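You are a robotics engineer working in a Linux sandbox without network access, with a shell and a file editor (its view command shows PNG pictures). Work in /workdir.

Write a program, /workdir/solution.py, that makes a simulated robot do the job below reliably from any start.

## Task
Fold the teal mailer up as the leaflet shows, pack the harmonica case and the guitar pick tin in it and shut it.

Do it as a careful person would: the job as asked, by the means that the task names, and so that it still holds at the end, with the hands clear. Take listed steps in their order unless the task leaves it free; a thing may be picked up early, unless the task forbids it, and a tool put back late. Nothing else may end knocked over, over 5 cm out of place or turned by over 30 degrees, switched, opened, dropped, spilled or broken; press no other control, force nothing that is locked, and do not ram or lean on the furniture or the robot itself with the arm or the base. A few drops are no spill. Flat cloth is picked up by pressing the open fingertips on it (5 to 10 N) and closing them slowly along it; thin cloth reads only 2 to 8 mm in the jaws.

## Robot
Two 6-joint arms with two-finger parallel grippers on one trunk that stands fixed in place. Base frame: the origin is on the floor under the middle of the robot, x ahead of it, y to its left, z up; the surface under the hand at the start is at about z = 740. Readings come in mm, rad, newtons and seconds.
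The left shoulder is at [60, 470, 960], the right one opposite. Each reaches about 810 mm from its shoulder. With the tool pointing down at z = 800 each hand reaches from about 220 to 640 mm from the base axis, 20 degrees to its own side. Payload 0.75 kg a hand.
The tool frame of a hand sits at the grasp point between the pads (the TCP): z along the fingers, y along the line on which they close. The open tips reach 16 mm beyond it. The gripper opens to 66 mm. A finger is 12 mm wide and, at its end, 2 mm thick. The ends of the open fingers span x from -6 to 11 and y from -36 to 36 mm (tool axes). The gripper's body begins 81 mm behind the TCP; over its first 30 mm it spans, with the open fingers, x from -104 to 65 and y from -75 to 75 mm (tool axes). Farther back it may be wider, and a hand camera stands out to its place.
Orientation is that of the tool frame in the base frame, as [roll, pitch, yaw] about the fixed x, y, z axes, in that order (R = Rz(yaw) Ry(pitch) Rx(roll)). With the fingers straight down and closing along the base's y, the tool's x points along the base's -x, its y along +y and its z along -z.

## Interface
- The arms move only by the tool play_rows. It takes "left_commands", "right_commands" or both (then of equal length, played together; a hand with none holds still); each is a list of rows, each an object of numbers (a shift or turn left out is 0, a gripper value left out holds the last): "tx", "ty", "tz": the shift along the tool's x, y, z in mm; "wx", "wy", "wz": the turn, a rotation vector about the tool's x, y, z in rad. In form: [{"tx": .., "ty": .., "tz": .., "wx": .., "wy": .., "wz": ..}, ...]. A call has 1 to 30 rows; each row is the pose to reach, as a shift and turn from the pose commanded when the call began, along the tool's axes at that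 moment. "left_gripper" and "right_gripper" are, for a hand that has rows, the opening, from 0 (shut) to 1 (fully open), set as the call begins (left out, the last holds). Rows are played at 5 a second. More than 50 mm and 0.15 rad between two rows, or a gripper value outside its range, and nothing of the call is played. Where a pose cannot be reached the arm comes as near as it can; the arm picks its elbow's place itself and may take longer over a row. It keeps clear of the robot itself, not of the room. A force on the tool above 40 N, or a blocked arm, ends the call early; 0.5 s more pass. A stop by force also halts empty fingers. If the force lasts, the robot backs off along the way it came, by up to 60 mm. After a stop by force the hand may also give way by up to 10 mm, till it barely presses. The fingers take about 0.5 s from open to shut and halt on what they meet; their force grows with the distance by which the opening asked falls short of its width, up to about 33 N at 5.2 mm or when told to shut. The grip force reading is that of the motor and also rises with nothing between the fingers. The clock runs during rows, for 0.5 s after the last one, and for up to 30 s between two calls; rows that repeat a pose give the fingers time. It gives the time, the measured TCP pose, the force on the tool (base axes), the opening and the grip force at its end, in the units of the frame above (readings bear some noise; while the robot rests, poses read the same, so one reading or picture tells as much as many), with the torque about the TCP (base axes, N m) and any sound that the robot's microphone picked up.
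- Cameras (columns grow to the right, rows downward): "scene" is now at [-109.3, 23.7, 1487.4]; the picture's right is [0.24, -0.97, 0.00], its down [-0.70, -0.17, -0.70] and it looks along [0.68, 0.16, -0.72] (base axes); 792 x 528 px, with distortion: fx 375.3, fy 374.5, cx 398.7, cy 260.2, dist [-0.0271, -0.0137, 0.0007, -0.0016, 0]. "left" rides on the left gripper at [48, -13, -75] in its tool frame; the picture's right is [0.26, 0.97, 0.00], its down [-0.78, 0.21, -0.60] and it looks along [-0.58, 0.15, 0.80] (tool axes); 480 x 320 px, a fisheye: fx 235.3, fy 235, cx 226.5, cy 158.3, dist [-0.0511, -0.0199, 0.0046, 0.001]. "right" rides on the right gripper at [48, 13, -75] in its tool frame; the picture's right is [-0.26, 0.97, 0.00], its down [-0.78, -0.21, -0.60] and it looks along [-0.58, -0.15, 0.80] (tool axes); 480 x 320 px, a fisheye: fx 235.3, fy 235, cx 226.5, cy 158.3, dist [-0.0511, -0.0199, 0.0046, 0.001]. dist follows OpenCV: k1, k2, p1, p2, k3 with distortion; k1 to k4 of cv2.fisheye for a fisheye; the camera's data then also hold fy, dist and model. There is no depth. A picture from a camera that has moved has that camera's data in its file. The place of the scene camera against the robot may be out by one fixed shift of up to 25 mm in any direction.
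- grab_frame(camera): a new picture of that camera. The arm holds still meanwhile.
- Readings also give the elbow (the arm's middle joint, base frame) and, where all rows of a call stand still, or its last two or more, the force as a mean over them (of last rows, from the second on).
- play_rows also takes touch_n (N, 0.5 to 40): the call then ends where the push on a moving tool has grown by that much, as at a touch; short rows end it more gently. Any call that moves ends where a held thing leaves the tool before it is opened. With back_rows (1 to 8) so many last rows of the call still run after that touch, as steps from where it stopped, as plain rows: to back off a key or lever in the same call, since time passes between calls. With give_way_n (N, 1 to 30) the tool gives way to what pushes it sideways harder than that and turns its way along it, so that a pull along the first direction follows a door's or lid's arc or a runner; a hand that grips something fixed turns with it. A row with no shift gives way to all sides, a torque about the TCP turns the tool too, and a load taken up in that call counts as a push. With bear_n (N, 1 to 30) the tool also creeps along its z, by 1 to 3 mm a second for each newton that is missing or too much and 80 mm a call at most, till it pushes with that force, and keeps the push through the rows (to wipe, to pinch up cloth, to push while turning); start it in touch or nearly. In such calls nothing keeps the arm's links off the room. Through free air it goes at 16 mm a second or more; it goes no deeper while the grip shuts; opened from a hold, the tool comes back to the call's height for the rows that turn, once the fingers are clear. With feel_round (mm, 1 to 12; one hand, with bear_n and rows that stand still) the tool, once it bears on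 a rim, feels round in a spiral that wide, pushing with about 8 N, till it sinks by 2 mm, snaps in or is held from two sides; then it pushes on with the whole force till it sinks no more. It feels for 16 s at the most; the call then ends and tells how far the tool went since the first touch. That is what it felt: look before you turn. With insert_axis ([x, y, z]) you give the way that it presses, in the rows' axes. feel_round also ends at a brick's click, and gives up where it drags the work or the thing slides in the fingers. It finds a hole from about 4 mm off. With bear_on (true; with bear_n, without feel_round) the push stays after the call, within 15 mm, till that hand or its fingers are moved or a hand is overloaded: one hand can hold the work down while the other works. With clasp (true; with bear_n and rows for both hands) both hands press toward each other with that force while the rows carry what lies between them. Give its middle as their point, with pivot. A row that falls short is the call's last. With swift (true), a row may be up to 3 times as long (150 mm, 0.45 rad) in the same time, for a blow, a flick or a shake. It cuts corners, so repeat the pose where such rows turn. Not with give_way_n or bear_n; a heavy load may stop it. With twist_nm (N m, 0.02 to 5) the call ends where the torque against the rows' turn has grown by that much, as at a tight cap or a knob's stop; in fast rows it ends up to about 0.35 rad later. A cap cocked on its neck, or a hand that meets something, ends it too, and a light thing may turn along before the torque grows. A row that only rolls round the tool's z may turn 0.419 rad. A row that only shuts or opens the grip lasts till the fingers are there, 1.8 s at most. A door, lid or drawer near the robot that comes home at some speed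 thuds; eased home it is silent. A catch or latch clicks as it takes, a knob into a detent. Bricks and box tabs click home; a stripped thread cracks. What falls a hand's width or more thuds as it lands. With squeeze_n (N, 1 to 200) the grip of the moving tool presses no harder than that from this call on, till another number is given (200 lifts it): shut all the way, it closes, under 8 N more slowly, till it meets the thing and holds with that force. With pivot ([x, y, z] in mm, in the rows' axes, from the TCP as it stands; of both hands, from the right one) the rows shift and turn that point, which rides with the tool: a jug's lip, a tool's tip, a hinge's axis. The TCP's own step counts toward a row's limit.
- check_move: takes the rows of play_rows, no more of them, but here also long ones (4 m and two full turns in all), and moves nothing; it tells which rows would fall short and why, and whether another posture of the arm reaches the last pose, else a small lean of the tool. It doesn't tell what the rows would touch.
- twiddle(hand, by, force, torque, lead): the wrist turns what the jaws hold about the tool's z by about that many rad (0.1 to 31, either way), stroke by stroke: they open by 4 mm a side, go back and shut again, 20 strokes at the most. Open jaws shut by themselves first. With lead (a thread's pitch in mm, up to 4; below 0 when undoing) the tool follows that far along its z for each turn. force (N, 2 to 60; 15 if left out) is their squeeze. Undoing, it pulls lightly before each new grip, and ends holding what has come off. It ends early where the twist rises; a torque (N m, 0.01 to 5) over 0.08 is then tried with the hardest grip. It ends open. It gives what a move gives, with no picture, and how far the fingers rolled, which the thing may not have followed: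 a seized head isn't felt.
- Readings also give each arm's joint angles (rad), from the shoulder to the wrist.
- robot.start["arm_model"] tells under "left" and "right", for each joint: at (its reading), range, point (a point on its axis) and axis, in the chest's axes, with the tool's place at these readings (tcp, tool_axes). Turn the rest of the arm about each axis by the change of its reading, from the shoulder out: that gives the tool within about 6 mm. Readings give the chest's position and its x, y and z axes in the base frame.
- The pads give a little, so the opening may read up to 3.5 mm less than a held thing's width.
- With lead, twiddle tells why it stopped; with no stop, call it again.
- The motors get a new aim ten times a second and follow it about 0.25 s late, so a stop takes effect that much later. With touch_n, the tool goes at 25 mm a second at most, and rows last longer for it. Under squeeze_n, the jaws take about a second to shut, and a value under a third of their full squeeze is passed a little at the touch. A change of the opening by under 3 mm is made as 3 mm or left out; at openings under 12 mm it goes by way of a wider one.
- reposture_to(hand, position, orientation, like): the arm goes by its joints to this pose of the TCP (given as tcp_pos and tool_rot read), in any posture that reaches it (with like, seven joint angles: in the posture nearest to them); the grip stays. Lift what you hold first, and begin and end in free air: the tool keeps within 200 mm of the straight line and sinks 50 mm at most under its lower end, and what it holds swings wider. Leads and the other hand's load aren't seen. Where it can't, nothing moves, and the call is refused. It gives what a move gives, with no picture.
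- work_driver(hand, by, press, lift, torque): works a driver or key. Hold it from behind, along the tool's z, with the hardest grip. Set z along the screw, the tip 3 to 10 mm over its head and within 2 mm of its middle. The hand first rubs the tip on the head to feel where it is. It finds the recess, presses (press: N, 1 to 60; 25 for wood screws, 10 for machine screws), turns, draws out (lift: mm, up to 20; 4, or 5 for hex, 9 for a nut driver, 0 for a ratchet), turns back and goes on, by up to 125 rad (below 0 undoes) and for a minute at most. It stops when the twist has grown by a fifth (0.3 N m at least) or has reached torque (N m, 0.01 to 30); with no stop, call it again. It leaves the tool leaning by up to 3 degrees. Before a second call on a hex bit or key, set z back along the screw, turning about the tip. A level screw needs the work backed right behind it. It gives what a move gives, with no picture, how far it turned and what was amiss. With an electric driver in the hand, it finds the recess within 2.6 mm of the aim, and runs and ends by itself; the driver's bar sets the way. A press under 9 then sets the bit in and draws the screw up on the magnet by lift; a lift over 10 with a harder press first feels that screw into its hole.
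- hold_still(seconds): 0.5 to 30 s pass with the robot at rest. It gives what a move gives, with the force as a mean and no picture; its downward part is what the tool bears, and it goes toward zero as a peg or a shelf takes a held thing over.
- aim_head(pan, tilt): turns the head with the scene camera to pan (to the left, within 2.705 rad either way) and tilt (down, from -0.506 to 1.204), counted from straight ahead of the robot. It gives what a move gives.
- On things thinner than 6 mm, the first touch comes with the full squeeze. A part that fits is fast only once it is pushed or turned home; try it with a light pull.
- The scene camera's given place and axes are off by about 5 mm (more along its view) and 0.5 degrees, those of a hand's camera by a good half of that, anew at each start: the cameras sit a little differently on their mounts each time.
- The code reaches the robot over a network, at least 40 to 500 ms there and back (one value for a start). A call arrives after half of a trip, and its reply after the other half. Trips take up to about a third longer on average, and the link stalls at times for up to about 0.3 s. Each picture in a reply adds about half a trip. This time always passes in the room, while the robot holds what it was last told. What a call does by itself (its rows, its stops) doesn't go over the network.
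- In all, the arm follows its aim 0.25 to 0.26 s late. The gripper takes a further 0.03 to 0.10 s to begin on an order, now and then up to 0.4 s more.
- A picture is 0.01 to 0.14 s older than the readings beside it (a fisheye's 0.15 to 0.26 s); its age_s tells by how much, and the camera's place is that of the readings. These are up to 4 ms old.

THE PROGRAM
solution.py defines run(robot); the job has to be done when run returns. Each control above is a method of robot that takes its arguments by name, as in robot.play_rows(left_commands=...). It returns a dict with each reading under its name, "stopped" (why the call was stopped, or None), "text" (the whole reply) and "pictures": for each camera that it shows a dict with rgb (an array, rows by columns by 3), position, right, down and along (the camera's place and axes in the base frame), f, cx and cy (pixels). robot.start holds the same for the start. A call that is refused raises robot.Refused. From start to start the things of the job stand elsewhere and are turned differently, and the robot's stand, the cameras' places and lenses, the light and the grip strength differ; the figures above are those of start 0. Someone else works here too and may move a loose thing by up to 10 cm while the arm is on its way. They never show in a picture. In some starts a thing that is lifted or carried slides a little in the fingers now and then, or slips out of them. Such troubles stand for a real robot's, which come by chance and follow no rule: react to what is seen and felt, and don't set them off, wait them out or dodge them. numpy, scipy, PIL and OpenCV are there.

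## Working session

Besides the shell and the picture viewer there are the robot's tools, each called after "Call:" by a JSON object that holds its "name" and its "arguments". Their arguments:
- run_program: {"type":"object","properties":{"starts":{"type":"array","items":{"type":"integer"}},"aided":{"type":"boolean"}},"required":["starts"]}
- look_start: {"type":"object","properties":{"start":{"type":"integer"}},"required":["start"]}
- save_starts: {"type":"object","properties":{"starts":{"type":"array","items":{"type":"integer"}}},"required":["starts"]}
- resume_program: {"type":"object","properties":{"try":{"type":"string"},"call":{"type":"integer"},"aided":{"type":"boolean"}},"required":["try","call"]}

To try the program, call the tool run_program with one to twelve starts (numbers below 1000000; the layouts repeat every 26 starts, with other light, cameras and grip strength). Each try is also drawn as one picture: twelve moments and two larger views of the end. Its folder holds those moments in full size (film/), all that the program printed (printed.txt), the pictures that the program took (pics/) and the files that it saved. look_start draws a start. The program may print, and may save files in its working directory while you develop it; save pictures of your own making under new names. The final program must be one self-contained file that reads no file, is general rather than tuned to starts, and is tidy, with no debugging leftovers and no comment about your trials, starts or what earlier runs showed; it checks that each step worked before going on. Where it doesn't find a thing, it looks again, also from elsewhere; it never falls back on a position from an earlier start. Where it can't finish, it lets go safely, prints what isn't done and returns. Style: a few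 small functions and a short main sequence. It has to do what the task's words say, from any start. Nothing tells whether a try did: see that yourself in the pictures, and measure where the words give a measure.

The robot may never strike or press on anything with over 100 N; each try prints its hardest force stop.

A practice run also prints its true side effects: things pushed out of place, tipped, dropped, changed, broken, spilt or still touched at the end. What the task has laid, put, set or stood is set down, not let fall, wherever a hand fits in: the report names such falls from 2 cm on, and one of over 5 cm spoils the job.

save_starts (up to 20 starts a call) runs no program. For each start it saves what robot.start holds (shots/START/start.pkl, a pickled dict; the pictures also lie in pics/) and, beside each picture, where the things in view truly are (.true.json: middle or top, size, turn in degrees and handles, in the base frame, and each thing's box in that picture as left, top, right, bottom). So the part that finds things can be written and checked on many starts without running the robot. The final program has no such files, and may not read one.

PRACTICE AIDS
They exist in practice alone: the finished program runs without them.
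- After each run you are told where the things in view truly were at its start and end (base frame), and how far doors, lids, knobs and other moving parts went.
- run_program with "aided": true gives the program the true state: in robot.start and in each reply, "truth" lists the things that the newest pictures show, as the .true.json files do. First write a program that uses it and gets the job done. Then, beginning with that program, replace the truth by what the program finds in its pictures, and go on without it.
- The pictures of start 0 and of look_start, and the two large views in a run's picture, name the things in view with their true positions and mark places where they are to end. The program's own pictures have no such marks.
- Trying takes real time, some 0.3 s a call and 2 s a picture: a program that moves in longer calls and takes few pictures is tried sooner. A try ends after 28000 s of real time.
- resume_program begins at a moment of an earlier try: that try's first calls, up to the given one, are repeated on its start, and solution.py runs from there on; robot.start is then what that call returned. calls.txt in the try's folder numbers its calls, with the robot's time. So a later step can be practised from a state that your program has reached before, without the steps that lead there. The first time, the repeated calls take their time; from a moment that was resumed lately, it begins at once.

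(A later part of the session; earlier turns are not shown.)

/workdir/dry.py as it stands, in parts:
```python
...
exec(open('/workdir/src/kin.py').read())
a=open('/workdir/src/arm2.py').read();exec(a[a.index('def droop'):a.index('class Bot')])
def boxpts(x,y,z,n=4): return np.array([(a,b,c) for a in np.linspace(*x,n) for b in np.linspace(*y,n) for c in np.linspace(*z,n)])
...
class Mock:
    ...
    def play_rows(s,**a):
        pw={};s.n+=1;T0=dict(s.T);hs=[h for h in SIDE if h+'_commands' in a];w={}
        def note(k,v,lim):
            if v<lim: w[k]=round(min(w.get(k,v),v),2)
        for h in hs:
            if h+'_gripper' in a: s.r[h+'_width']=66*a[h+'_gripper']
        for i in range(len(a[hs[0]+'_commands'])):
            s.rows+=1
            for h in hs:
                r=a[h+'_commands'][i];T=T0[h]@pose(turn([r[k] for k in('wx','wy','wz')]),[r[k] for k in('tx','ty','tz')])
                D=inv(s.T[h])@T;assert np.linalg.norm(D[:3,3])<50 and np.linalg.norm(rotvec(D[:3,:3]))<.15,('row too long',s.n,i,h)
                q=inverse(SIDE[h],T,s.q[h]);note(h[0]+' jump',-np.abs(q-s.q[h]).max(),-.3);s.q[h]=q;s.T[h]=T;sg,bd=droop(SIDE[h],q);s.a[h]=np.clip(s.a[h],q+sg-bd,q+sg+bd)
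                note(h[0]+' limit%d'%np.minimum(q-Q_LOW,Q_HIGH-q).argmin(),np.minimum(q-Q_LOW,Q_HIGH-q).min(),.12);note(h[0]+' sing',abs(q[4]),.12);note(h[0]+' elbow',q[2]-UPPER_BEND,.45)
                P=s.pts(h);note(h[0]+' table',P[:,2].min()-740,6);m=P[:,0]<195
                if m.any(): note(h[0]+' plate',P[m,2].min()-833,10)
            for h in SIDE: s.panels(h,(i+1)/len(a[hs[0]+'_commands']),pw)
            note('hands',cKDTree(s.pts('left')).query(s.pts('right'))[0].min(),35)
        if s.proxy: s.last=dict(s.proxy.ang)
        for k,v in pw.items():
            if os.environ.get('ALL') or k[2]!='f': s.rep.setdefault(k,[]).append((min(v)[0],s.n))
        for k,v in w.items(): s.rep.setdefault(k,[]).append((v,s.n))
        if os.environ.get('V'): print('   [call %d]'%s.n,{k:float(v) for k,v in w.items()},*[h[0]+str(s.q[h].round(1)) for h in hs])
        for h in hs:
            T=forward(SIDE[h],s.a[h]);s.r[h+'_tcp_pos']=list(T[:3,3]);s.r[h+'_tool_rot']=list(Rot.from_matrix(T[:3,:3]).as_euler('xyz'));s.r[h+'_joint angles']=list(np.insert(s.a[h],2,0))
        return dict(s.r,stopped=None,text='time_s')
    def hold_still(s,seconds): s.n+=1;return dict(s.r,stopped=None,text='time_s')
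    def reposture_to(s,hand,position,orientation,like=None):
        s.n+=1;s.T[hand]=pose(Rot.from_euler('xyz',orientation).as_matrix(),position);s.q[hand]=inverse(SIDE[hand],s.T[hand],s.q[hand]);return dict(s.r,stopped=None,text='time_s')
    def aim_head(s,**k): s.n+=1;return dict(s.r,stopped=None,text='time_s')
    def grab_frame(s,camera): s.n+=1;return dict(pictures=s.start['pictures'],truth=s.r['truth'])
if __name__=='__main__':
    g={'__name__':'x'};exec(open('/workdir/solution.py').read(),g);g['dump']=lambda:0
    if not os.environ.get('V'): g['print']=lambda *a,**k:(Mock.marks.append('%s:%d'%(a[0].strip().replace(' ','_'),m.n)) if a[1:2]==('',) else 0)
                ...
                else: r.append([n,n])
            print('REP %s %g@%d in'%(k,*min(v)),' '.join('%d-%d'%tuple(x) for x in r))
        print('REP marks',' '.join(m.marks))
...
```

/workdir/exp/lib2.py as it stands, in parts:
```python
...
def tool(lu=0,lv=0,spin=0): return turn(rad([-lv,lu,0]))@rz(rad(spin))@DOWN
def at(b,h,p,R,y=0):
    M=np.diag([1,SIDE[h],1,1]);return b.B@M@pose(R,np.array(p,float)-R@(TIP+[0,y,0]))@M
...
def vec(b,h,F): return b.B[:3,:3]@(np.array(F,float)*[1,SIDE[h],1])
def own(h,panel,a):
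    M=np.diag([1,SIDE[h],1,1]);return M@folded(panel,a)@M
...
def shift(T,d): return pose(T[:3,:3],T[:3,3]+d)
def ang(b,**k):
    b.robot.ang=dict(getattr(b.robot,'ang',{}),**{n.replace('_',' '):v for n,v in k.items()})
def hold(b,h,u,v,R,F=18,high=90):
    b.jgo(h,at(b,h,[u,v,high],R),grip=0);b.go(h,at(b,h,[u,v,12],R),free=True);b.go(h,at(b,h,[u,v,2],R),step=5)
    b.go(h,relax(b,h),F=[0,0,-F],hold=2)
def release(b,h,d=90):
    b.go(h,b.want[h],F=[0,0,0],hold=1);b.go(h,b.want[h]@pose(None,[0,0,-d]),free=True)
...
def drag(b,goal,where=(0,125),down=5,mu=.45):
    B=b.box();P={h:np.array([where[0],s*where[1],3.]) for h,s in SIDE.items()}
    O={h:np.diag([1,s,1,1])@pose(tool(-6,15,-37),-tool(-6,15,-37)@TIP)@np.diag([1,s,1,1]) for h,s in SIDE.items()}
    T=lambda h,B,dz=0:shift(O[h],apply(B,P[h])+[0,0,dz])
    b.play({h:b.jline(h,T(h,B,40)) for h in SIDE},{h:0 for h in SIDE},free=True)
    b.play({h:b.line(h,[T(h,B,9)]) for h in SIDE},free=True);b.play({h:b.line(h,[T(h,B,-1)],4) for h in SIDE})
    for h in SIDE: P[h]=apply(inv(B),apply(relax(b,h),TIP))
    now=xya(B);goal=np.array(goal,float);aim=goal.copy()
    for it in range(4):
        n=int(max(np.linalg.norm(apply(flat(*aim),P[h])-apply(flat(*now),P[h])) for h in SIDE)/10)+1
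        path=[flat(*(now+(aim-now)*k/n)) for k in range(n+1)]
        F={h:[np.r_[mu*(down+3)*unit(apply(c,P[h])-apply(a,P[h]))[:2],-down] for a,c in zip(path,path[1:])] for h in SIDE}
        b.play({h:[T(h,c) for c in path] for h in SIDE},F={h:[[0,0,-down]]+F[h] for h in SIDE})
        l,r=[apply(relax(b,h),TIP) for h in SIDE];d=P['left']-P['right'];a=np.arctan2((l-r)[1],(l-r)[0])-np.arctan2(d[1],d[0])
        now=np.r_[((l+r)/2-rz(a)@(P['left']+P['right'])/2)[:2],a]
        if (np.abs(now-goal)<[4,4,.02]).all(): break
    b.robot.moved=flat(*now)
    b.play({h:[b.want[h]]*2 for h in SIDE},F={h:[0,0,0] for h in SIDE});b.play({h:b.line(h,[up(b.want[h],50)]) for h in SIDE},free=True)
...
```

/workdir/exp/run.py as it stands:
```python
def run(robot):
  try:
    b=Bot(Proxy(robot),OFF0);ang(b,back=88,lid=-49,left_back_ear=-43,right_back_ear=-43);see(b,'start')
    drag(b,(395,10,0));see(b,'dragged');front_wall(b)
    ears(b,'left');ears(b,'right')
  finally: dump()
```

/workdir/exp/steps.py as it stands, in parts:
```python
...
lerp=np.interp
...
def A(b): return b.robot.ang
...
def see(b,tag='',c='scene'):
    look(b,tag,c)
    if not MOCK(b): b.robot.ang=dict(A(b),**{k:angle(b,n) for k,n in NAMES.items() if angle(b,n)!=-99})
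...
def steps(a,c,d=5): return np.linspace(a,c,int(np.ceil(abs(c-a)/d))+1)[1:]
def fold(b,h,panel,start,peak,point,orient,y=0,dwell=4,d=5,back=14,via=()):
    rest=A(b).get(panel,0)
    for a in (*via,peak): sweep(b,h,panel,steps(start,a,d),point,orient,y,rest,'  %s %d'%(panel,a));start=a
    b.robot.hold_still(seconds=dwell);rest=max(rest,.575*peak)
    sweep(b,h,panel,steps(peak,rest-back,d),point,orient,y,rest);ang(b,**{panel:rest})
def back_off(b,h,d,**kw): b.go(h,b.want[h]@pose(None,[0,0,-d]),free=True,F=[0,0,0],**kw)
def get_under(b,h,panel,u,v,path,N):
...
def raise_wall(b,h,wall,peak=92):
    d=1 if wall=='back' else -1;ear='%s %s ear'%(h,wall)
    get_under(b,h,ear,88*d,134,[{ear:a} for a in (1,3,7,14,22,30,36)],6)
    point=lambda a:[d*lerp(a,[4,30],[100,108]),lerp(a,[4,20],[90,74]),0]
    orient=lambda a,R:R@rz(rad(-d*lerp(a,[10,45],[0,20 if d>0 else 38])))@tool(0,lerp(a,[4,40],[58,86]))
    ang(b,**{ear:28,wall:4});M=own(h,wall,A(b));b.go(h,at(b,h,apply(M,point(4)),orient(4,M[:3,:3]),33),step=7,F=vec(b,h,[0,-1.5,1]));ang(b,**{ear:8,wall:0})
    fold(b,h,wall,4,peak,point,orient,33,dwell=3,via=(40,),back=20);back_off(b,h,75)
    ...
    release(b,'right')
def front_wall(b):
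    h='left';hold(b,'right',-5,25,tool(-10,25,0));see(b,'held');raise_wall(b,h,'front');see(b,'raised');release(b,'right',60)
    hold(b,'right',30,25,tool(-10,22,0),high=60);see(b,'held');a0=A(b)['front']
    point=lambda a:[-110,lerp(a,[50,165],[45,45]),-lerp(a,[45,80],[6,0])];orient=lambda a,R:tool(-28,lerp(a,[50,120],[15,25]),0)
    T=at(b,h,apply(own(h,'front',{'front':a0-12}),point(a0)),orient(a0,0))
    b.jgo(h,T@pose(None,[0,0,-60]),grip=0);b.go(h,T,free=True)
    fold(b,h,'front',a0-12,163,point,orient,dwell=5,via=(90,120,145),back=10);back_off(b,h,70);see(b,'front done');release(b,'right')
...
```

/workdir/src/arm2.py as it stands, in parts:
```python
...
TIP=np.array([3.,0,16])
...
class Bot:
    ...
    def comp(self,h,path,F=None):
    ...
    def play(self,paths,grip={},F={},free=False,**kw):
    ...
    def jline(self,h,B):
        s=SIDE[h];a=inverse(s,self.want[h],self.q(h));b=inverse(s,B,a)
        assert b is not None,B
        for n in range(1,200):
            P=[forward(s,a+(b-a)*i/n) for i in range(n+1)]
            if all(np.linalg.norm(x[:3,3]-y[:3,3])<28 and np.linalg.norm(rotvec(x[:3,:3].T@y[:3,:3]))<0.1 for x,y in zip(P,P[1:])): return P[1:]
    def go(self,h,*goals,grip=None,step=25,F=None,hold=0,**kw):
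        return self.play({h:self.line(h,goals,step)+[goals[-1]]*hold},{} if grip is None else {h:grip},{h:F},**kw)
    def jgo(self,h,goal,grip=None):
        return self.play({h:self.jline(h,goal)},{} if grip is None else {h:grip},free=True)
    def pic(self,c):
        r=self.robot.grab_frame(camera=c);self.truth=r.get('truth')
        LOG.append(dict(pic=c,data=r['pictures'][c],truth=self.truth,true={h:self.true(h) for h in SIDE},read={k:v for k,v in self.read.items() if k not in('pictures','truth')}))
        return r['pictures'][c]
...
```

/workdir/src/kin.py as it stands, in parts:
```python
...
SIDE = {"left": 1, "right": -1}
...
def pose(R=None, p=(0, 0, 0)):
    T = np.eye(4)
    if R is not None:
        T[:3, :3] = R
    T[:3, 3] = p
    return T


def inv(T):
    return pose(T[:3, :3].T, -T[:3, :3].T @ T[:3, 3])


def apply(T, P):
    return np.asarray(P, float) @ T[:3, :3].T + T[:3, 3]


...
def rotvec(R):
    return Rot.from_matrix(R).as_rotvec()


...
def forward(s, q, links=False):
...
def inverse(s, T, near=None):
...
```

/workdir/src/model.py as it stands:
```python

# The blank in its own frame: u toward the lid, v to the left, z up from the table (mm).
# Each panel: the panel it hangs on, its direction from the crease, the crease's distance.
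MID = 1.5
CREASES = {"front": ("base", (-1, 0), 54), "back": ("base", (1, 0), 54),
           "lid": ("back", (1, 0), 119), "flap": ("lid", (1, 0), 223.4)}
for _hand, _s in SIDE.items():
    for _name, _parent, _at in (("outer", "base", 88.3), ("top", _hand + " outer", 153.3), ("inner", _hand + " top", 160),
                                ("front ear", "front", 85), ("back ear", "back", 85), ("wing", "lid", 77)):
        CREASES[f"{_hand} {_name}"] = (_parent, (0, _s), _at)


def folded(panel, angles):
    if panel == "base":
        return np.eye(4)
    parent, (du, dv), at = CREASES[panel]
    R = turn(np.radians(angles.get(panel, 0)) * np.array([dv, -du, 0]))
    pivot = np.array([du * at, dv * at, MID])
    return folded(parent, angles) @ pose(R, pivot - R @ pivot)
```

View /workdir/start0/pics/000_scene.png

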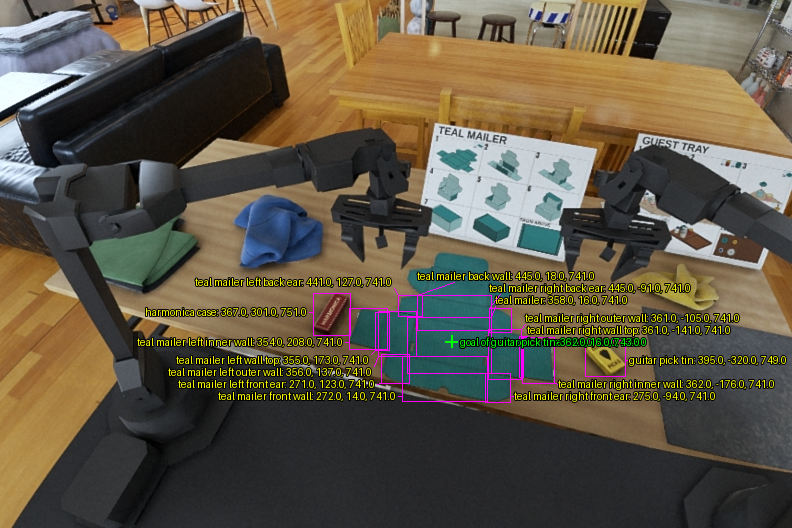

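```bash
cd /workdir && python3 - <<'E'
s=open('exp/steps.py').read()
i=s.index('def front_wall(b):')
s=s[:i]+'''def mix(a,xs,*rows): return [lerp(a,xs,c) for c in zip(*rows)]
def front_wall(b):
    h='left';hold(b,'right',0,25,tool(-8,14,10));see(b,'held');raise_wall(b,h,'front');see(b,'raised');release(b,'right',60)
    hold(b,'right',33,45,tool(-18,2,1),high=70);see(b,'held');a0=A(b)['front']
    point=lambda a:[-110,41,-lerp(a,[45,80],[6,0])];orient=lambda a,R:tool(*mix(a,[40,140],(-18,11,-17),(-43,25,-29)))
    T=at(b,h,apply(own(h,'front',{'front':a0-12}),point(a0)),orient(a0,0))
    b.jgo(h,T@pose(None,[0,0,-60]),grip=0);b.go(h,T,free=True)
    fold(b,h,'front',a0-12,163,point,orient,dwell=5,via=(90,120,145),back=10);back_off(b,h,70);see(b,'front done');release(b,'right')
def ear(b,h,wall):
    d=1 if wall=='back' else -1;name='%s %s ear'%(h,wall);a0=A(b).get(name,0)-18
    point=lambda a:[d*74,85+lerp(a,[-40,45],[44,35]),-lerp(a,[-40,30],[8,0])]
    orient=lambda a,R:tool(*mix(a,[45,165],*(((6,60,-58),(-25,50,-81)) if d>0 else ((-7,52,-42),(10,54,-46)))))
    M=own(h,name,dict(A(b),**{name:a0}));T=at(b,h,apply(M,point(a0)),orient(a0,0))
    b.jgo(h,shift(T,vec(b,h,[0,55,25])),grip=0);b.go(h,T,free=True)
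    fold(b,h,name,a0,163,point,orient,dwell=4,d=8,via=(30,90,130),back=14);b.go(h,shift(b.want[h],vec(b,h,[0,50,60])),free=True,F=[0,0,0]);see(b,name)
def ears(b,h):
    hold(b,OTHER[h],0,15,tool(-6,10,6));see(b,'held');ear(b,h,'back');ear(b,h,'front');release(b,OTHER[h])
'''
open('exp/steps.py','w').write(s)
s=open('exp/lib2.py').read()
s=s.replace("pose(tool(-6,15,-37),-tool(-6,15,-37)@TIP)","pose(tool(-14,12,-25),-tool(-14,12,-25)@TIP)")
open('exp/lib2.py','w').write(s)
E
time ./dr exp/run.py
```

```text
REP hands 0.52@78 in 16-16 40-46 56-56 71-73 78-83 98-100
REP l jump -0.34@22 in 22-22
REP l table 1.76@26 in 25-26
REP l sing 0.01@56 in 39-39 56-56
REP r cam/front 3@42 in 41-42 46-49
REP l rail/l front ear -1@61 in 61-63
REP l limit5 0.01@61 in 61-63
REP r rail/r front ear -1@88 in 88-90
REP r limit5 0.02@88 in 88-88
REP marks start:3 dragged:10 held:15 raised:31 held:38 front_done:48 held:55 left_back_ear:65 left_front_ear:75 held:82 right_back_ear:92 right_front_ear:102
ok 104 calls 479 rows
real	0m19.042s
user	0m18.571s
sys	0m0.163s
```

```bash
cd /workdir && python3 - <<'E'
s=open('dry.py').read()
s=s.replace("""print('REP %s %g@%d in'%(k,*min(v)),' '.join('%d-%d'%tuple(x) for x in r))""","""print('REP %s:'%k,' '.join('%d-%d(%g)'%(*x,min(d for d,n in v if x[0]<=n<=x[1])) for x in r))""")
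open('dry.py','w').write(s)
E
time ./dr exp/run.py
```

```text
REP hands: 16-16(34.66) 40-46(26.99) 56-56(2.82) 71-73(33.33) 78-83(0.52) 98-100(31.56)
REP l jump: 22-22(-0.34)
REP l table: 25-26(1.76)
REP l sing: 39-39(0.03) 56-56(0.01)
REP r cam/front: 41-42(3) 46-49(3)
REP l rail/l front ear: 61-63(-1)
REP l limit5: 61-63(0.01)
REP r rail/r front ear: 88-90(-1)
REP r limit5: 88-88(0.02)
REP marks start:3 dragged:10 held:15 raised:31 held:38 front_done:48 held:55 left_back_ear:65 left_front_ear:75 held:82 right_back_ear:92 right_front_ear:102
ok 104 calls 479 rows
real	0m19.073s
user	0m18.929s
sys	0m0.071s
```

```bash
cd /workdir && python3 - <<'E'
s=open('exp/steps.py').read()
s=s.replace("def mix(a,xs,*rows)","""def home(b,h): b.jgo(h,at(b,h,[-20,170,130],tool(-5,15,-20)))
def mix(a,xs,*rows)""")
s=s.replace("see(b,'front done');release(b,'right')","home(b,h);see(b,'front done');release(b,'right')")
s=s.replace("ear(b,h,'front');release(b,OTHER[h])","ear(b,h,'front');release(b,OTHER[h]);home(b,OTHER[h])")
s=s.replace("ang(b,**{panel:rest})\ndef back_off","ang(b,**{panel:rest})\ndef back_off")
open('exp/steps.py','w').write(s)
E
time ./dr exp/run.py
```

```text
REP hands: 16-16(34.66) 40-46(26.99) 72-74(33.34) 100-102(31.56)
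REP l jump: 22-22(-0.34)
REP l table: 25-26(1.76)
REP l sing: 39-39(0.03) 48-48(0)
REP r cam/front: 41-42(3) 46-50(3)
REP l rail/l front ear: 62-64(-1)
REP l limit5: 62-64(0.01)
REP r rail/r front ear: 90-92(-1)
REP r limit5: 90-90(0.02)
REP marks start:3 dragged:10 held:15 raised:31 held:38 front_done:49 held:56 left_back_ear:66 left_front_ear:76 held:84 right_back_ear:94 right_front_ear:104
ok 107 calls 505 rows
real	0m18.774s
user	0m18.852s
sys	0m0.042s
```

Call:
{"name": "resume_program", "arguments": {"try": "028_start0", "call": 42, "aided": true}}

```text
start 0: the program crashed; ended at 85 s after 6 calls; force stops 0; side effects: parcel is still touched; parcel left dust is still touched; picture: runs/029_start0/film.png
truly, at the start (base frame, mm): teal mailer middle [358.0, 16.0, 741.0], turned -89.0 degrees; harmonica case middle [367.0, 301.0, 751.0], turned -97.0 degrees; teal mailer inside top [362.0, 16.0, 743.0], turned -89.0 degrees; guitar pick tin middle [395.0, -320.0, 749.0], turned -50.0 degrees; teal mailer right inner wall middle [362.0, -176.0, 741.0], turned to 0.0 degrees (shut 90.0, open 0.0); teal mailer right wall top middle [361.0, -141.0, 741.0], turned to 0.0 degrees (shut 90.0, open 0.0); teal mailer left wall top middle [355.0, 173.0, 741.0], turned to 0.0 degrees (shut 90.0, open 0.0); teal mailer left outer wall middle [356.0, 137.0, 741.0], turned to -0.0 degrees (shut 90.0, open 0.0); teal mailer left front ear middle [271.0, 123.0, 741.0], turned to -0.0 degrees (shut 90.0, open 0.0); teal mailer left inner wall middle [354.0, 208.0, 741.0], turned to 0.0 degrees (shut 90.0, open 0.0); teal mailer right outer wall middle [361.0, -105.0, 741.0], turned to -0.0 degrees (shut 90.0, open 0.0); teal mailer right back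 ear middle [445.0, -91.0, 741.0], turned to 0.0 degrees (shut 90.0, open 0.0); teal mailer left back ear middle [441.0, 127.0, 741.0], turned to 0.0 degrees (shut 90.0, open 0.0); teal mailer right front ear middle [275.0, -94.0, 741.0], turned to -0.0 degrees (shut 90.0, open 0.0); teal mailer front wall middle [272.0, 14.0, 741.0], turned to 0.0 degrees (shut 90.0, open 0.0); teal mailer back wall middle [445.0, 18.0, 741.0], turned to -0.0 degrees (shut 90.0, open 0.0)
truly, at the end (base frame, mm): teal mailer middle [296.0, -55.0, 742.0], turned -56.0 degrees; harmonica case middle [367.0, 301.0, 751.0], turned -97.0 degrees; teal mailer inside top [300.0, -53.0, 743.0], turned -56.0 degrees; guitar pick tin middle [395.0, -320.0, 749.0], turned -50.0 degrees; teal mailer right outer wall middle [363.0, -156.0, 742.0], turned to 0.0 degrees (shut 90.0, open 0.0); teal mailer right back ear middle [415.0, -99.0, 770.0], turned to -41.7 degrees (shut 90.0, open 0.0); teal mailer left lid wing middle [337.0, 93.0, 812.0], turned to -10.0 degrees (shut 90.0, open 0.0); teal mailer right wall top middle [383.0, -186.0, 742.0], turned to 0.0 degrees (shut 90.0, open 0.0); teal mailer back wall middle [345.0, -23.0, 774.0], turned to 81.1 degrees (shut 90.0, open 0.0); teal mailer left back ear middle [302.0, 71.0, 770.0], turned to -43.7 degrees (shut 90.0, open 0.0); teal mailer right lid wing middle [448.0, -75.0, 816.0], turned to 0.0 degrees (shut 90.0, open 0.0); teal mailer right front ear middle [286.0, -193.0, 742.0], turned to 0.7 degrees (shut 90.0, open 0.0); teal mailer right inner wall middle [403.0, -215.0, 742.0], turned to -0.0 degrees (shut 90.0, open 0.0); teal mailer lid middle [392.0, 9.0, 816.0], turned to -69.8 degrees (shut 90.0, open 0.0); teal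 mailer front wall middle [225.0, -103.0, 742.0], turned to 1.1 degrees (shut 90.0, open 0.0); teal mailer tuck flap middle [458.0, 53.0, 832.0], turned to 0.0 degrees (shut 90.0, open 0.0)
truly, parts that move: teal mailer right inner wall turns from 90 (shut) to 0 (open) degrees: 0 at the start, 0 to 0 on the way, -0 at the end; teal mailer right wall top turns from 90 (shut) to 0 (open) degrees: 0 at the start, 0 to 0 on the way, 0 at the end; teal mailer left wall top turns from 90 (shut) to 0 (open) degrees: 0 at the start, 0 to 1 on the way, 1 at the end; teal mailer left outer wall turns from 90 (shut) to 0 (open) degrees: -0 at the start, -0.8 to 0.4 on the way, 0 at the end; teal mailer left front ear turns from 90 (shut) to 0 (open) degrees: -0 at the start, -0 to -0 on the way, 0 at the end; teal mailer left inner wall turns from 90 (shut) to 0 (open) degrees: 0 at the start, 0 to 0 on the way, -0 at the end; teal mailer right outer wall turns from 90 (shut) to 0 (open) degrees: -0 at the start, -0 to 0.4 on the way, 0 at the end; teal mailer right back ear turns from 90 (shut) to 0 (open) degrees: 0 at the start, -78 to 0 on the way, -41.7 at the end

































































































































































































































































































































































































































































































































































































































































































































































































































































































































































































































































































































































































































































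






















































































































































































































Traceback (most recent call last):
  File "solution.py", line 356, in run
    drag(b,(395,10,0));see(b,'dragged');front_wall(b)
    ~~~~^^^^^^^^^^^^^^
  File "solution.py", line 271, in drag
    b.play({h:[T(h,c) for c in path] for h in SIDE},F={h:[[0,0,-down]]+F[h] for h in SIDE})
    ~~~~~~^^^^^^^^^^^^^^^^^^^^^^^^^^^^^^^^^^^^^^^^^^^^^^^^^^^^^^^^^^^^^^^^^^^^^^^^^^^^^^^^^
  File "solution.py", line 162, in play
    paths={h:self.comp(h,list(p)+[p[-1]]*(n-len(p)),F.get(h)) for h,p in paths.items()}
             ~~~~~~~~~^^^^^^^^^^^^^^^^^^^^^^^^^^^^^^^^^^^^^^^
  File "solution.py", line 153, in comp
    assert q is not None and (q>Q_LOW).all() and (q<Q_HIGH).all(),(h,T[:3,3],q)
           ^^^^^^^^^^^^^^^^^^^^^^^^^^^^^^^^^^^^^^^^^^^^^^^^^^^^^^
AssertionError: ('left', array([385.9, 140.8, 758.4]), array([ 0.8,  0.6,  1.9,  3.1, -0.4, -2.7]))
```

```bash
cd /workdir && ./last; cat runs/029_start0/calls.txt | cut -c1-200 | tail -12
```

```text
/workdir/runs/029_start0
start  | 360 17 741 y0 t0 bw 88 fw 1 l -49 lbe -43 llw -1 lwt 1 rbe -43
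Traceback (most recent call last):
  File "solution.py", line 356, in run
    drag(b,(395,10,0));see(b,'dragged');front_wall(b)
    ~~~~^^^^^^^^^^^^^^
  File "solution.py", line 271, in drag
    b.play({h:[T(h,c) for c in path] for h in SIDE},F={h:[[0,0,-down]]+F[h] for h in SIDE})
    ~~~~~~^^^^^^^^^^^^^^^^^^^^^^^^^^^^^^^^^^^^^^^^^^^^^^^^^^^^^^^^^^^^^^^^^^^^^^^^^^^^^^^^^
  File "solution.py", line 162, in play
    paths={h:self.comp(h,list(p)+[p[-1]]*(n-len(p)),F.get(h)) for h,p in paths.items()}
             ~~~~~~~~~^^^^^^^^^^^^^^^^^^^^^^^^^^^^^^^^^^^^^^^
  File "solution.py", line 153, in comp
    assert q is not None and (q>Q_LOW).all() and (q<Q_HIGH).all(),(h,T[:3,3],q)
           ^^^^^^^^^^^^^^^^^^^^^^^^^^^^^^^^^^^^^^^^^^^^^^^^^^^^^^
AssertionError: ('left', array([385.9, 140.8, 758.4]), array([ 0.8,  0.6,  1.9,  3.1, -0.4, -2.7]))
37 66.7 s grab_frame
38 69.7 s play_rows
39 71.3 s play_rows
40 71.6 s grab_frame
41 72.9 s play_rows
42 74.5 s play_rows
43 75.5 s reposture_to
44 76.5 s reposture_to
45 76.8 s grab_frame
46 82.0 s play_rows
47 83.2 s play_rows
48 84.6 s play_rows
```

View /workdir/runs/029_start0/film.png

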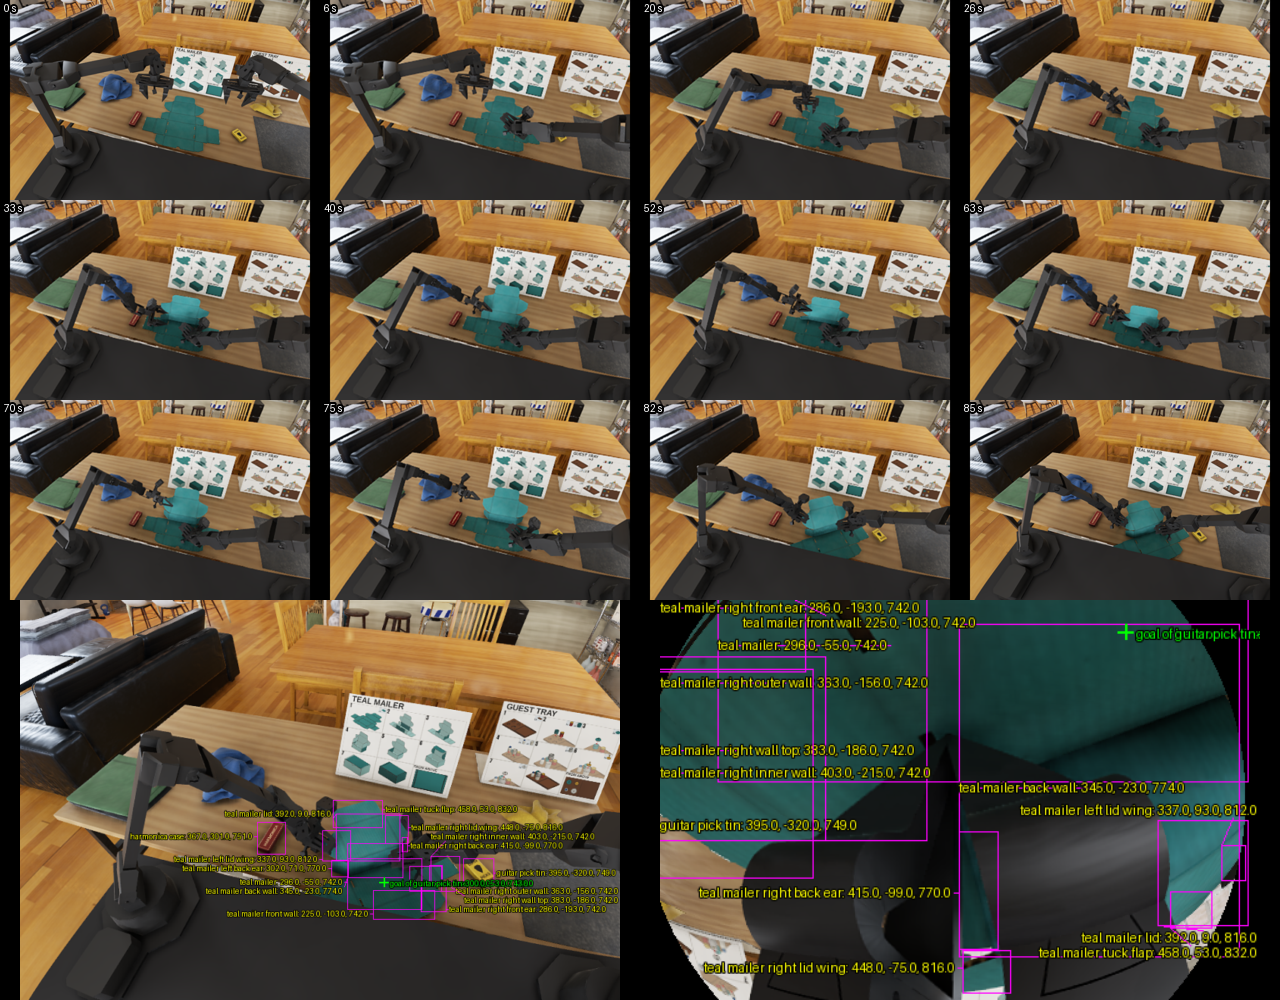

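```bash
cd /workdir && python3 - <<'E'
s=open('src/arm2.py').read()
i=s.index('    def jgo(self,h,goal,grip=None):');j=s.index('    def pic(self,c):')
s=s[:i]+'''    def jgo(self,h,goal,grip=None,near=(0,0,0,0,.6,0)):
        q=inverse(SIDE[h],goal,np.array(near));assert q is not None,goal
        self.way[h]=np.sign(q-self.at[h]);self.at[h]=q;T=self.comp(h,[goal],np.zeros(3))[0]
        self.read=self.robot.reposture_to(hand=h,position=T[:3,3].tolist(),orientation=Rot.from_matrix(T[:3,:3]).as_euler('xyz').tolist(),like=np.insert(q,2,0).tolist())
        self.cmd[h]=T;self.at[h]=self.q(h)+self.off[h]
        if self.read['stopped'] or np.abs(self.at[h]-q).max()>.1: print('  !! reposture',self.read['stopped'],self.at[h]-q)
        if grip is not None and abs(self.read[h+'_width']-66*grip)>3: self.go(h,goal,grip=grip,hold=1)
'''+s[j:]
open('src/arm2.py','w').write(s)
s=open('dry.py').read()
i=s.index("    def reposture_to");j=s.index("    def aim_head")
s=s[:i]+'''    def reposture_to(s,hand,position,orientation,like=None):
        T=pose(Rot.from_euler('xyz',orientation).as_matrix(),position);a=s.q[hand];c=inverse(SIDE[hand],T,np.delete(like,2));rows=[];n=max(2,int(np.abs(c-a).max()/.04),int(np.linalg.norm(T[:3,3]-s.T[hand][:3,3])/20))
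        for i in range(n):
            D=inv(s.T[hand])@forward(SIDE[hand],a+(c-a)*(i+1)/n);rows.append(dict(zip(('tx','ty','tz','wx','wy','wz'),np.r_[D[:3,3],rotvec(D[:3,:3])]),q=a+(c-a)*(i+1)/n))
        return s.play_rows(**{hand+'_commands':rows})
'''+s[j:]
s=s.replace("q=inverse(SIDE[h],T,s.q[h]);note(","q=r['q'] if 'q' in r else inverse(SIDE[h],T,s.q[h]);note(")
s=s.replace("assert np.linalg.norm(D[:3,3])<50","assert 'q' in r or np.linalg.norm(D[:3,3])<50").replace("note(h[0]+' sing',abs(q[4]),.12)","note(h[0]+' sing',abs(q[4])+('q' in r),.12)")
open('dry.py','w').write(s)
s=open('exp/steps.py').read()
s=s.replace("def home(b,h): b.jgo(h,at(b,h,[-20,170,130],tool(-5,15,-20)))\n","")
open('exp/steps.py','w').write(s)
s=open('exp/lib2.py').read()
s=s.replace("def release(b,h,d=90):","def home(b,h): b.jgo(h,at(b,h,[-20,220,140],tool(-5,15,-20)))\ndef release(b,h,d=90):")
s=s.replace("b.play({h:b.jline(h,T(h,B,40)) for h in SIDE},{h:0 for h in SIDE},free=True)","for h in SIDE: b.jgo(h,T(h,B,40),0)")
open('exp/lib2.py','w').write(s)
s=open('exp/run.py').read()
s=s.replace("    drag(b","    home(b,'left');home(b,'right');drag(b")
open('exp/run.py','w').write(s)
E
time ./dr exp/run.py
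```

```text
REP l jump: 28-28(-0.34)
REP l table: 31-32(1.76) 74-74(2.99)
REP l plate: 45-45(-60.6)
REP hands: 47-53(24.61) 79-79(34.37) 107-109(31.54)
REP r cam/front: 48-49(3) 53-57(3)
REP l rail/l front ear: 69-71(-1)
REP l limit5: 69-71(0.01)
REP r rail/r front ear: 97-99(-1)
REP r limit5: 97-97(0.02)
REP r table: 102-102(5.78)
REP marks start:3 dragged:15 held:20 raised:37 held:44 front_done:56 held:63 left_back_ear:73 left_front_ear:83 held:91 right_back_ear:101 right_front_ear:111
ok 114 calls 909 rows
real	0m30.225s
user	0m29.535s
sys	0m0.127s
```

Call:
{"name": "resume_program", "arguments": {"try": "028_start0", "call": 42, "aided": true}}

```text
start 0: the program crashed; ended at 203 s after 74 calls; force stops 2, the hardest at 46 N; side effects: parcel is still touched; picture: runs/030_start0/film.png
truly, at the start (base frame, mm): teal mailer middle [358.0, 16.0, 741.0], turned -89.0 degrees; harmonica case middle [367.0, 301.0, 751.0], turned -97.0 degrees; teal mailer inside top [362.0, 16.0, 743.0], turned -89.0 degrees; guitar pick tin middle [395.0, -320.0, 749.0], turned -50.0 degrees; teal mailer right inner wall middle [362.0, -176.0, 741.0], turned to 0.0 degrees (shut 90.0, open 0.0); teal mailer right wall top middle [361.0, -141.0, 741.0], turned to 0.0 degrees (shut 90.0, open 0.0); teal mailer left wall top middle [355.0, 173.0, 741.0], turned to 0.0 degrees (shut 90.0, open 0.0); teal mailer left outer wall middle [356.0, 137.0, 741.0], turned to -0.0 degrees (shut 90.0, open 0.0); teal mailer left front ear middle [271.0, 123.0, 741.0], turned to -0.0 degrees (shut 90.0, open 0.0); teal mailer left inner wall middle [354.0, 208.0, 741.0], turned to 0.0 degrees (shut 90.0, open 0.0); teal mailer right outer wall middle [361.0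, -105.0, 741.0], turned to -0.0 degrees (shut 90.0, open 0.0); teal mailer right back ear middle [445.0, -91.0, 741.0], turned to 0.0 degrees (shut 90.0, open 0.0); teal mailer left back ear middle [441.0, 127.0, 741.0], turned to 0.0 degrees (shut 90.0, open 0.0); teal mailer right front ear middle [275.0, -94.0, 741.0], turned to -0.0 degrees (shut 90.0, open 0.0); teal mailer front wall middle [272.0, 14.0, 741.0], turned to 0.0 degrees (shut 90.0, open 0.0); teal mailer back wall middle [445.0, 18.0, 741.0], turned to -0.0 degrees (shut 90.0, open 0.0)
truly, at the end (base frame, mm): teal mailer middle [404.0, 16.0, 741.0], turned -95.0 degrees; harmonica case middle [367.0, 301.0, 751.0], turned -97.0 degrees; teal mailer inside top [408.0, 16.0, 743.0], turned -95.0 degrees; guitar pick tin middle [395.0, -320.0, 749.0], turned -50.0 degrees; teal mailer front wall middle [353.0, 20.0, 774.0], turned to 94.5 degrees (shut 90.0, open 0.0); teal mailer back wall middle [463.0, 11.0, 774.0], turned to 81.2 degrees (shut 90.0, open 0.0); teal mailer left inner wall middle [420.0, 207.0, 743.0], turned to 0.0 degrees (shut 90.0, open 0.0); teal mailer left wall top middle [417.0, 172.0, 742.0], turned to 0.8 degrees (shut 90.0, open 0.0); teal mailer left back ear middle [446.0, 93.0, 776.0], turned to 100.6 degrees (shut 90.0, open 0.0); teal mailer right outer wall middle [394.0, -105.0, 742.0], turned to 0.0 degrees (shut 90.0, open 0.0); teal mailer right front ear middle [327.0, -80.0, 774.0], turned to -43.2 degrees (shut 90.0, open 0.0); teal mailer right back ear middle [470.0, -92.0, 770.0], turned to -43.4 degrees (shut 90.0, open 0.0); teal mailer lid middle [511.0, 7.0, 835.0], turned to -46.8 degrees (shut 90.0, open 0.0); teal mailer left outer wall middle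 [414.0, 137.0, 742.0], turned to 0.4 degrees (shut 90.0, open 0.0); teal mailer left front ear middle [346.0, 124.0, 774.0], turned to -40.1 degrees (shut 90.0, open 0.0); teal mailer right wall top middle [390.0, -140.0, 742.0], turned to 0.2 degrees (shut 90.0, open 0.0)
truly, parts that move: teal mailer right inner wall turns from 90 (shut) to 0 (open) degrees: 0 at the start, 0 to 0 on the way, -0 at the end; teal mailer right wall top turns from 90 (shut) to 0 (open) degrees: 0 at the start, 0 to 0.2 on the way, 0.2 at the end; teal mailer left wall top turns from 90 (shut) to 0 (open) degrees: 0 at the start, 0 to 1 on the way, 0.8 at the end; teal mailer left outer wall turns from 90 (shut) to 0 (open) degrees: -0 at the start, -0 to 0.5 on the way, 0.4 at the end; teal mailer left front ear turns from 90 (shut) to 0 (open) degrees: -0 at the start, -71.9 to 33 on the way, -40.1 at the end; teal mailer left inner wall turns from 90 (shut) to 0 (open) degrees: 0 at the start, 0 to 0 on the way, 0 at the end; teal mailer right outer wall turns from 90 (shut) to 0 (open) degrees: -0 at the start, -0 to 0.5 on the way, 0 at the end; teal mailer right back ear turns from 90 (shut) to 0 (open) degrees: 0 at the start, -43.5 to 0 on the way, -43.4 at the end






























































































































































































































































































































































































































































































































































































































































































































































































































































































































































































































































































































































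




























Traceback (most recent call last):
  File "solution.py", line 362, in run
    ears(b,'left');ears(b,'right')
    ~~~~^^^^^^^^^^
  File "solution.py", line 357, in ears
    hold(b,OTHER[h],0,15,tool(-6,10,6));see(b,'held');ear(b,h,'back');ear(b,h,'front');release(b,OTHER[h]);home(b,OTHER[h])
                                                                      ~~~^^^^^^^^^^^^^
  File "solution.py", line 354, in ear
    b.jgo(h,shift(T,vec(b,h,[0,55,25])),grip=0);b.go(h,T,free=True)
                                                ~~~~^^^^^^^^^^^^^^^
  File "solution.py", line 202, in go
    return self.play({h:self.line(h,goals,step)+[goals[-1]]*hold},{} if grip is None else {h:grip},{h:F},**kw)
           ~~~~~~~~~^^^^^^^^^^^^^^^^^^^^^^^^^^^^^^^^^^^^^^^^^^^^^^^^^^^^^^^^^^^^^^^^^^^^^^^^^^^^^^^^^^^^^^^^^^
  File "solution.py", line 176, in play
    if r['stopped']: raise RuntimeError(r['stopped'])
                     ^^^^^^^^^^^^^^^^^^^^^^^^^^^^^^^^
RuntimeError: stopped in row 3 (left hand): the force on the tool passed its limit at 46 N (the readings are from after the stop); the commanded pose is now the measured one
```

```bash
cd /workdir && ./last | head -60 | cut -c1-220
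```

```text
/workdir/runs/030_start0
start  | 360 17 741 y0 t0 bw 88 fw 1 l -49 lbe -43 llw -1 lwt 1 rbe -43
dragged  | 391 10 742 y0 t0 lbe -43 llw -1 lwt 1 rbe -43
held  | 393 12 741 y0 t0 bw 86 fw 1 lbe -43 llw -1 lwt 1 rbe -43
flick e [-1.5  1.3  0.4] tip [-89.6 127.9  26.8] err [-0.1  1.  -2.7] F [ 1.1  5.1 -1.5] w 65.9 | 393 12 741 y0 t0 bw 86 l -48 lfe 33 lwt 1 rbe -43
 probe tip [-84.7 119.3   2. ] err [ 3.3  5.3 -0.5] F [-0.5  6.7  5.9] w 65.9 | 393 12 741 y0 t0 bw 86 l -48 lfe 14 lwt 1 rbe -43
  front 40 tip [-92.7  79.5  30.2] err [ 3.6  5.5 -4.8] F [-0.2  0.7 -9.5] w 65.9 | 393 12 741 y0 t0 bw 86 fw 38 l -48 lfe 14 lwt 1 rbe -43
  front 92 tip [-46.3  78.3  54.3] err [ 7.3  4.3 -1.2] F [-6.   0.3  2.4] w 65.9 | 393 12 741 y0 t0 bw 86 fw 100 lbe -43 lfe 14 llw -1 lwt 1 rbe -43
raised  | 393 12 741 y0 t0 bw 86 fw 56 l -48 lfe 13 lwt 1 rbe -43
held  | 395 14 741 y0 t0 bw 85 fw 56 l -48 lfe 13 lwt 1 rbe -43
  front 90 tip [-49.5  45.6  56.6] err [ 6.   4.6 -0.9] F [-4.   0.6  3. ] w 0.0 | 395 14 741 y0 t0 bw 85 fw 100 l -48 lbe -43 lfe 13 lwt 1 rbe -43
  front 120 tip [-25.8  47.3  47.1] err [ 9.1 10.7 -3.7] F [-3.2 -1.9  2.7] w 0.0 | 400 16 741 y-4 t0 bw 85 fw 125 l -47 lbe -43 lfe 1 lwt 1 rbe -43
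  front 145 tip [-10.4  51.4  33.8] err [ 8.4 12.6 -1.1] F [-12.1   9.8  16.9] w 0.0 | 402 15 741 y-4 t0 bw 85 fw 146 l -47 lbe -43 lfe -23 lwt 1 rbe -43 rfe -23
  front 163 tip [-4.7 48.9 22.8] err [7.6 9.8 3.5] F [-12.4  13.2  25.2] w 0.0 | 403 15 741 y-5 t0 bw 84 fw 161 l -47 lbe -43 lfe -72 lwt 1 rbe -43 rfe -76
front done  | 403 15 741 y-5 t0 bw 84 fw 95 l -47 lbe -43 rbe -43 rfe -43
held  | 404 16 741 y-5 t0 bw 84 fw 94 l -47 lbe -43 lfe -40 lwt 1 rbe -43 rfe -43
  left back ear 30 tip [ 36.4 115.6  23.5] err [-2.6 -1.9  0.4] F [ 5.8  0.3 -3.5] w 0.0 | 404 16 741 y-5 t0 bw 82 fw 94 l -47 lbe 37 lfe -40 llw -1 lwt 1 rbe -43 rfe -43
  left back ear 90 tip [13.2 77.3 25.8] err [-8.  -9.2  1. ] F [ 3.3  0.2 -4.3] w 0.0 | 404 16 741 y-5 t0 bw 83 fw 94 l -47 lbe 106 lfe -40 llw -1 lwt 1 rbe -43 rfe -43
  left back ear 130 tip [26.6 58.9 26.6] err [-1.7 -4.8  2.5] F [ 2.3 -1.3 -3.4] w 0.0 | 404 16 741 y-5 t0 bw 81 fw 94 l -47 lbe 136 lfe -40 llw -1 lwt 1 rbe -43 rfe -43
  left back ear 163 tip [50.6 56.4 23.6] err [6.2 4.4 1.1] F [-6.7  3.5  3.2] w 0.0 | 404 16 741 y-5 t0 bw 81 fw 94 l -47 lbe 172 lfe -40 llw -1 lwt 1 rbe -43 rfe -43
left back ear  | 404 16 741 y-5 t0 bw 81 fw 94 l -47 lbe 101 lfe -40 llw -1 lwt 1 rbe -44 rfe -43
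  !! reposture stopped (left hand): the force on the tool passed its limit at 40 N (the readings are from after the stop); the commanded pose is now the measured one [-0.   0.  -0.3  1.7  1.1 -2. ]
Traceback (most recent call last):
  File "solution.py", line 362, in run
    ears(b,'left');ears(b,'right')
    ~~~~^^^^^^^^^^
  File "solution.py", line 357, in ears
    hold(b,OTHER[h],0,15,tool(-6,10,6));see(b,'held');ear(b,h,'back');ear(b,h,'front');release(b,OTHER[h]);home(b,OTHER[h])
                                                                      ~~~^^^^^^^^^^^^^
  File "solution.py", line 354, in ear
    b.jgo(h,shift(T,vec(b,h,[0,55,25])),grip=0);b.go(h,T,free=True)
                                                ~~~~^^^^^^^^^^^^^^^
  File "solution.py", line 202, in go
    return self.play({h:self.line(h,goals,step)+[goals[-1]]*hold},{} if grip is None else {h:grip},{h:F},**kw)
           ~~~~~~~~~^^^^^^^^^^^^^^^^^^^^^^^^^^^^^^^^^^^^^^^^^^^^^^^^^^^^^^^^^^^^^^^^^^^^^^^^^^^^^^^^^^^^^^^^^^
  File "solution.py", line 176, in play
    if r['stopped']: raise RuntimeError(r['stopped'])
                     ^^^^^^^^^^^^^^^^^^^^^^^^^^^^^^^^
RuntimeError: stopped in row 3 (left hand): the force on the tool passed its limit at 46 N (the readings are from after the stop); the commanded pose is now the measured one
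```

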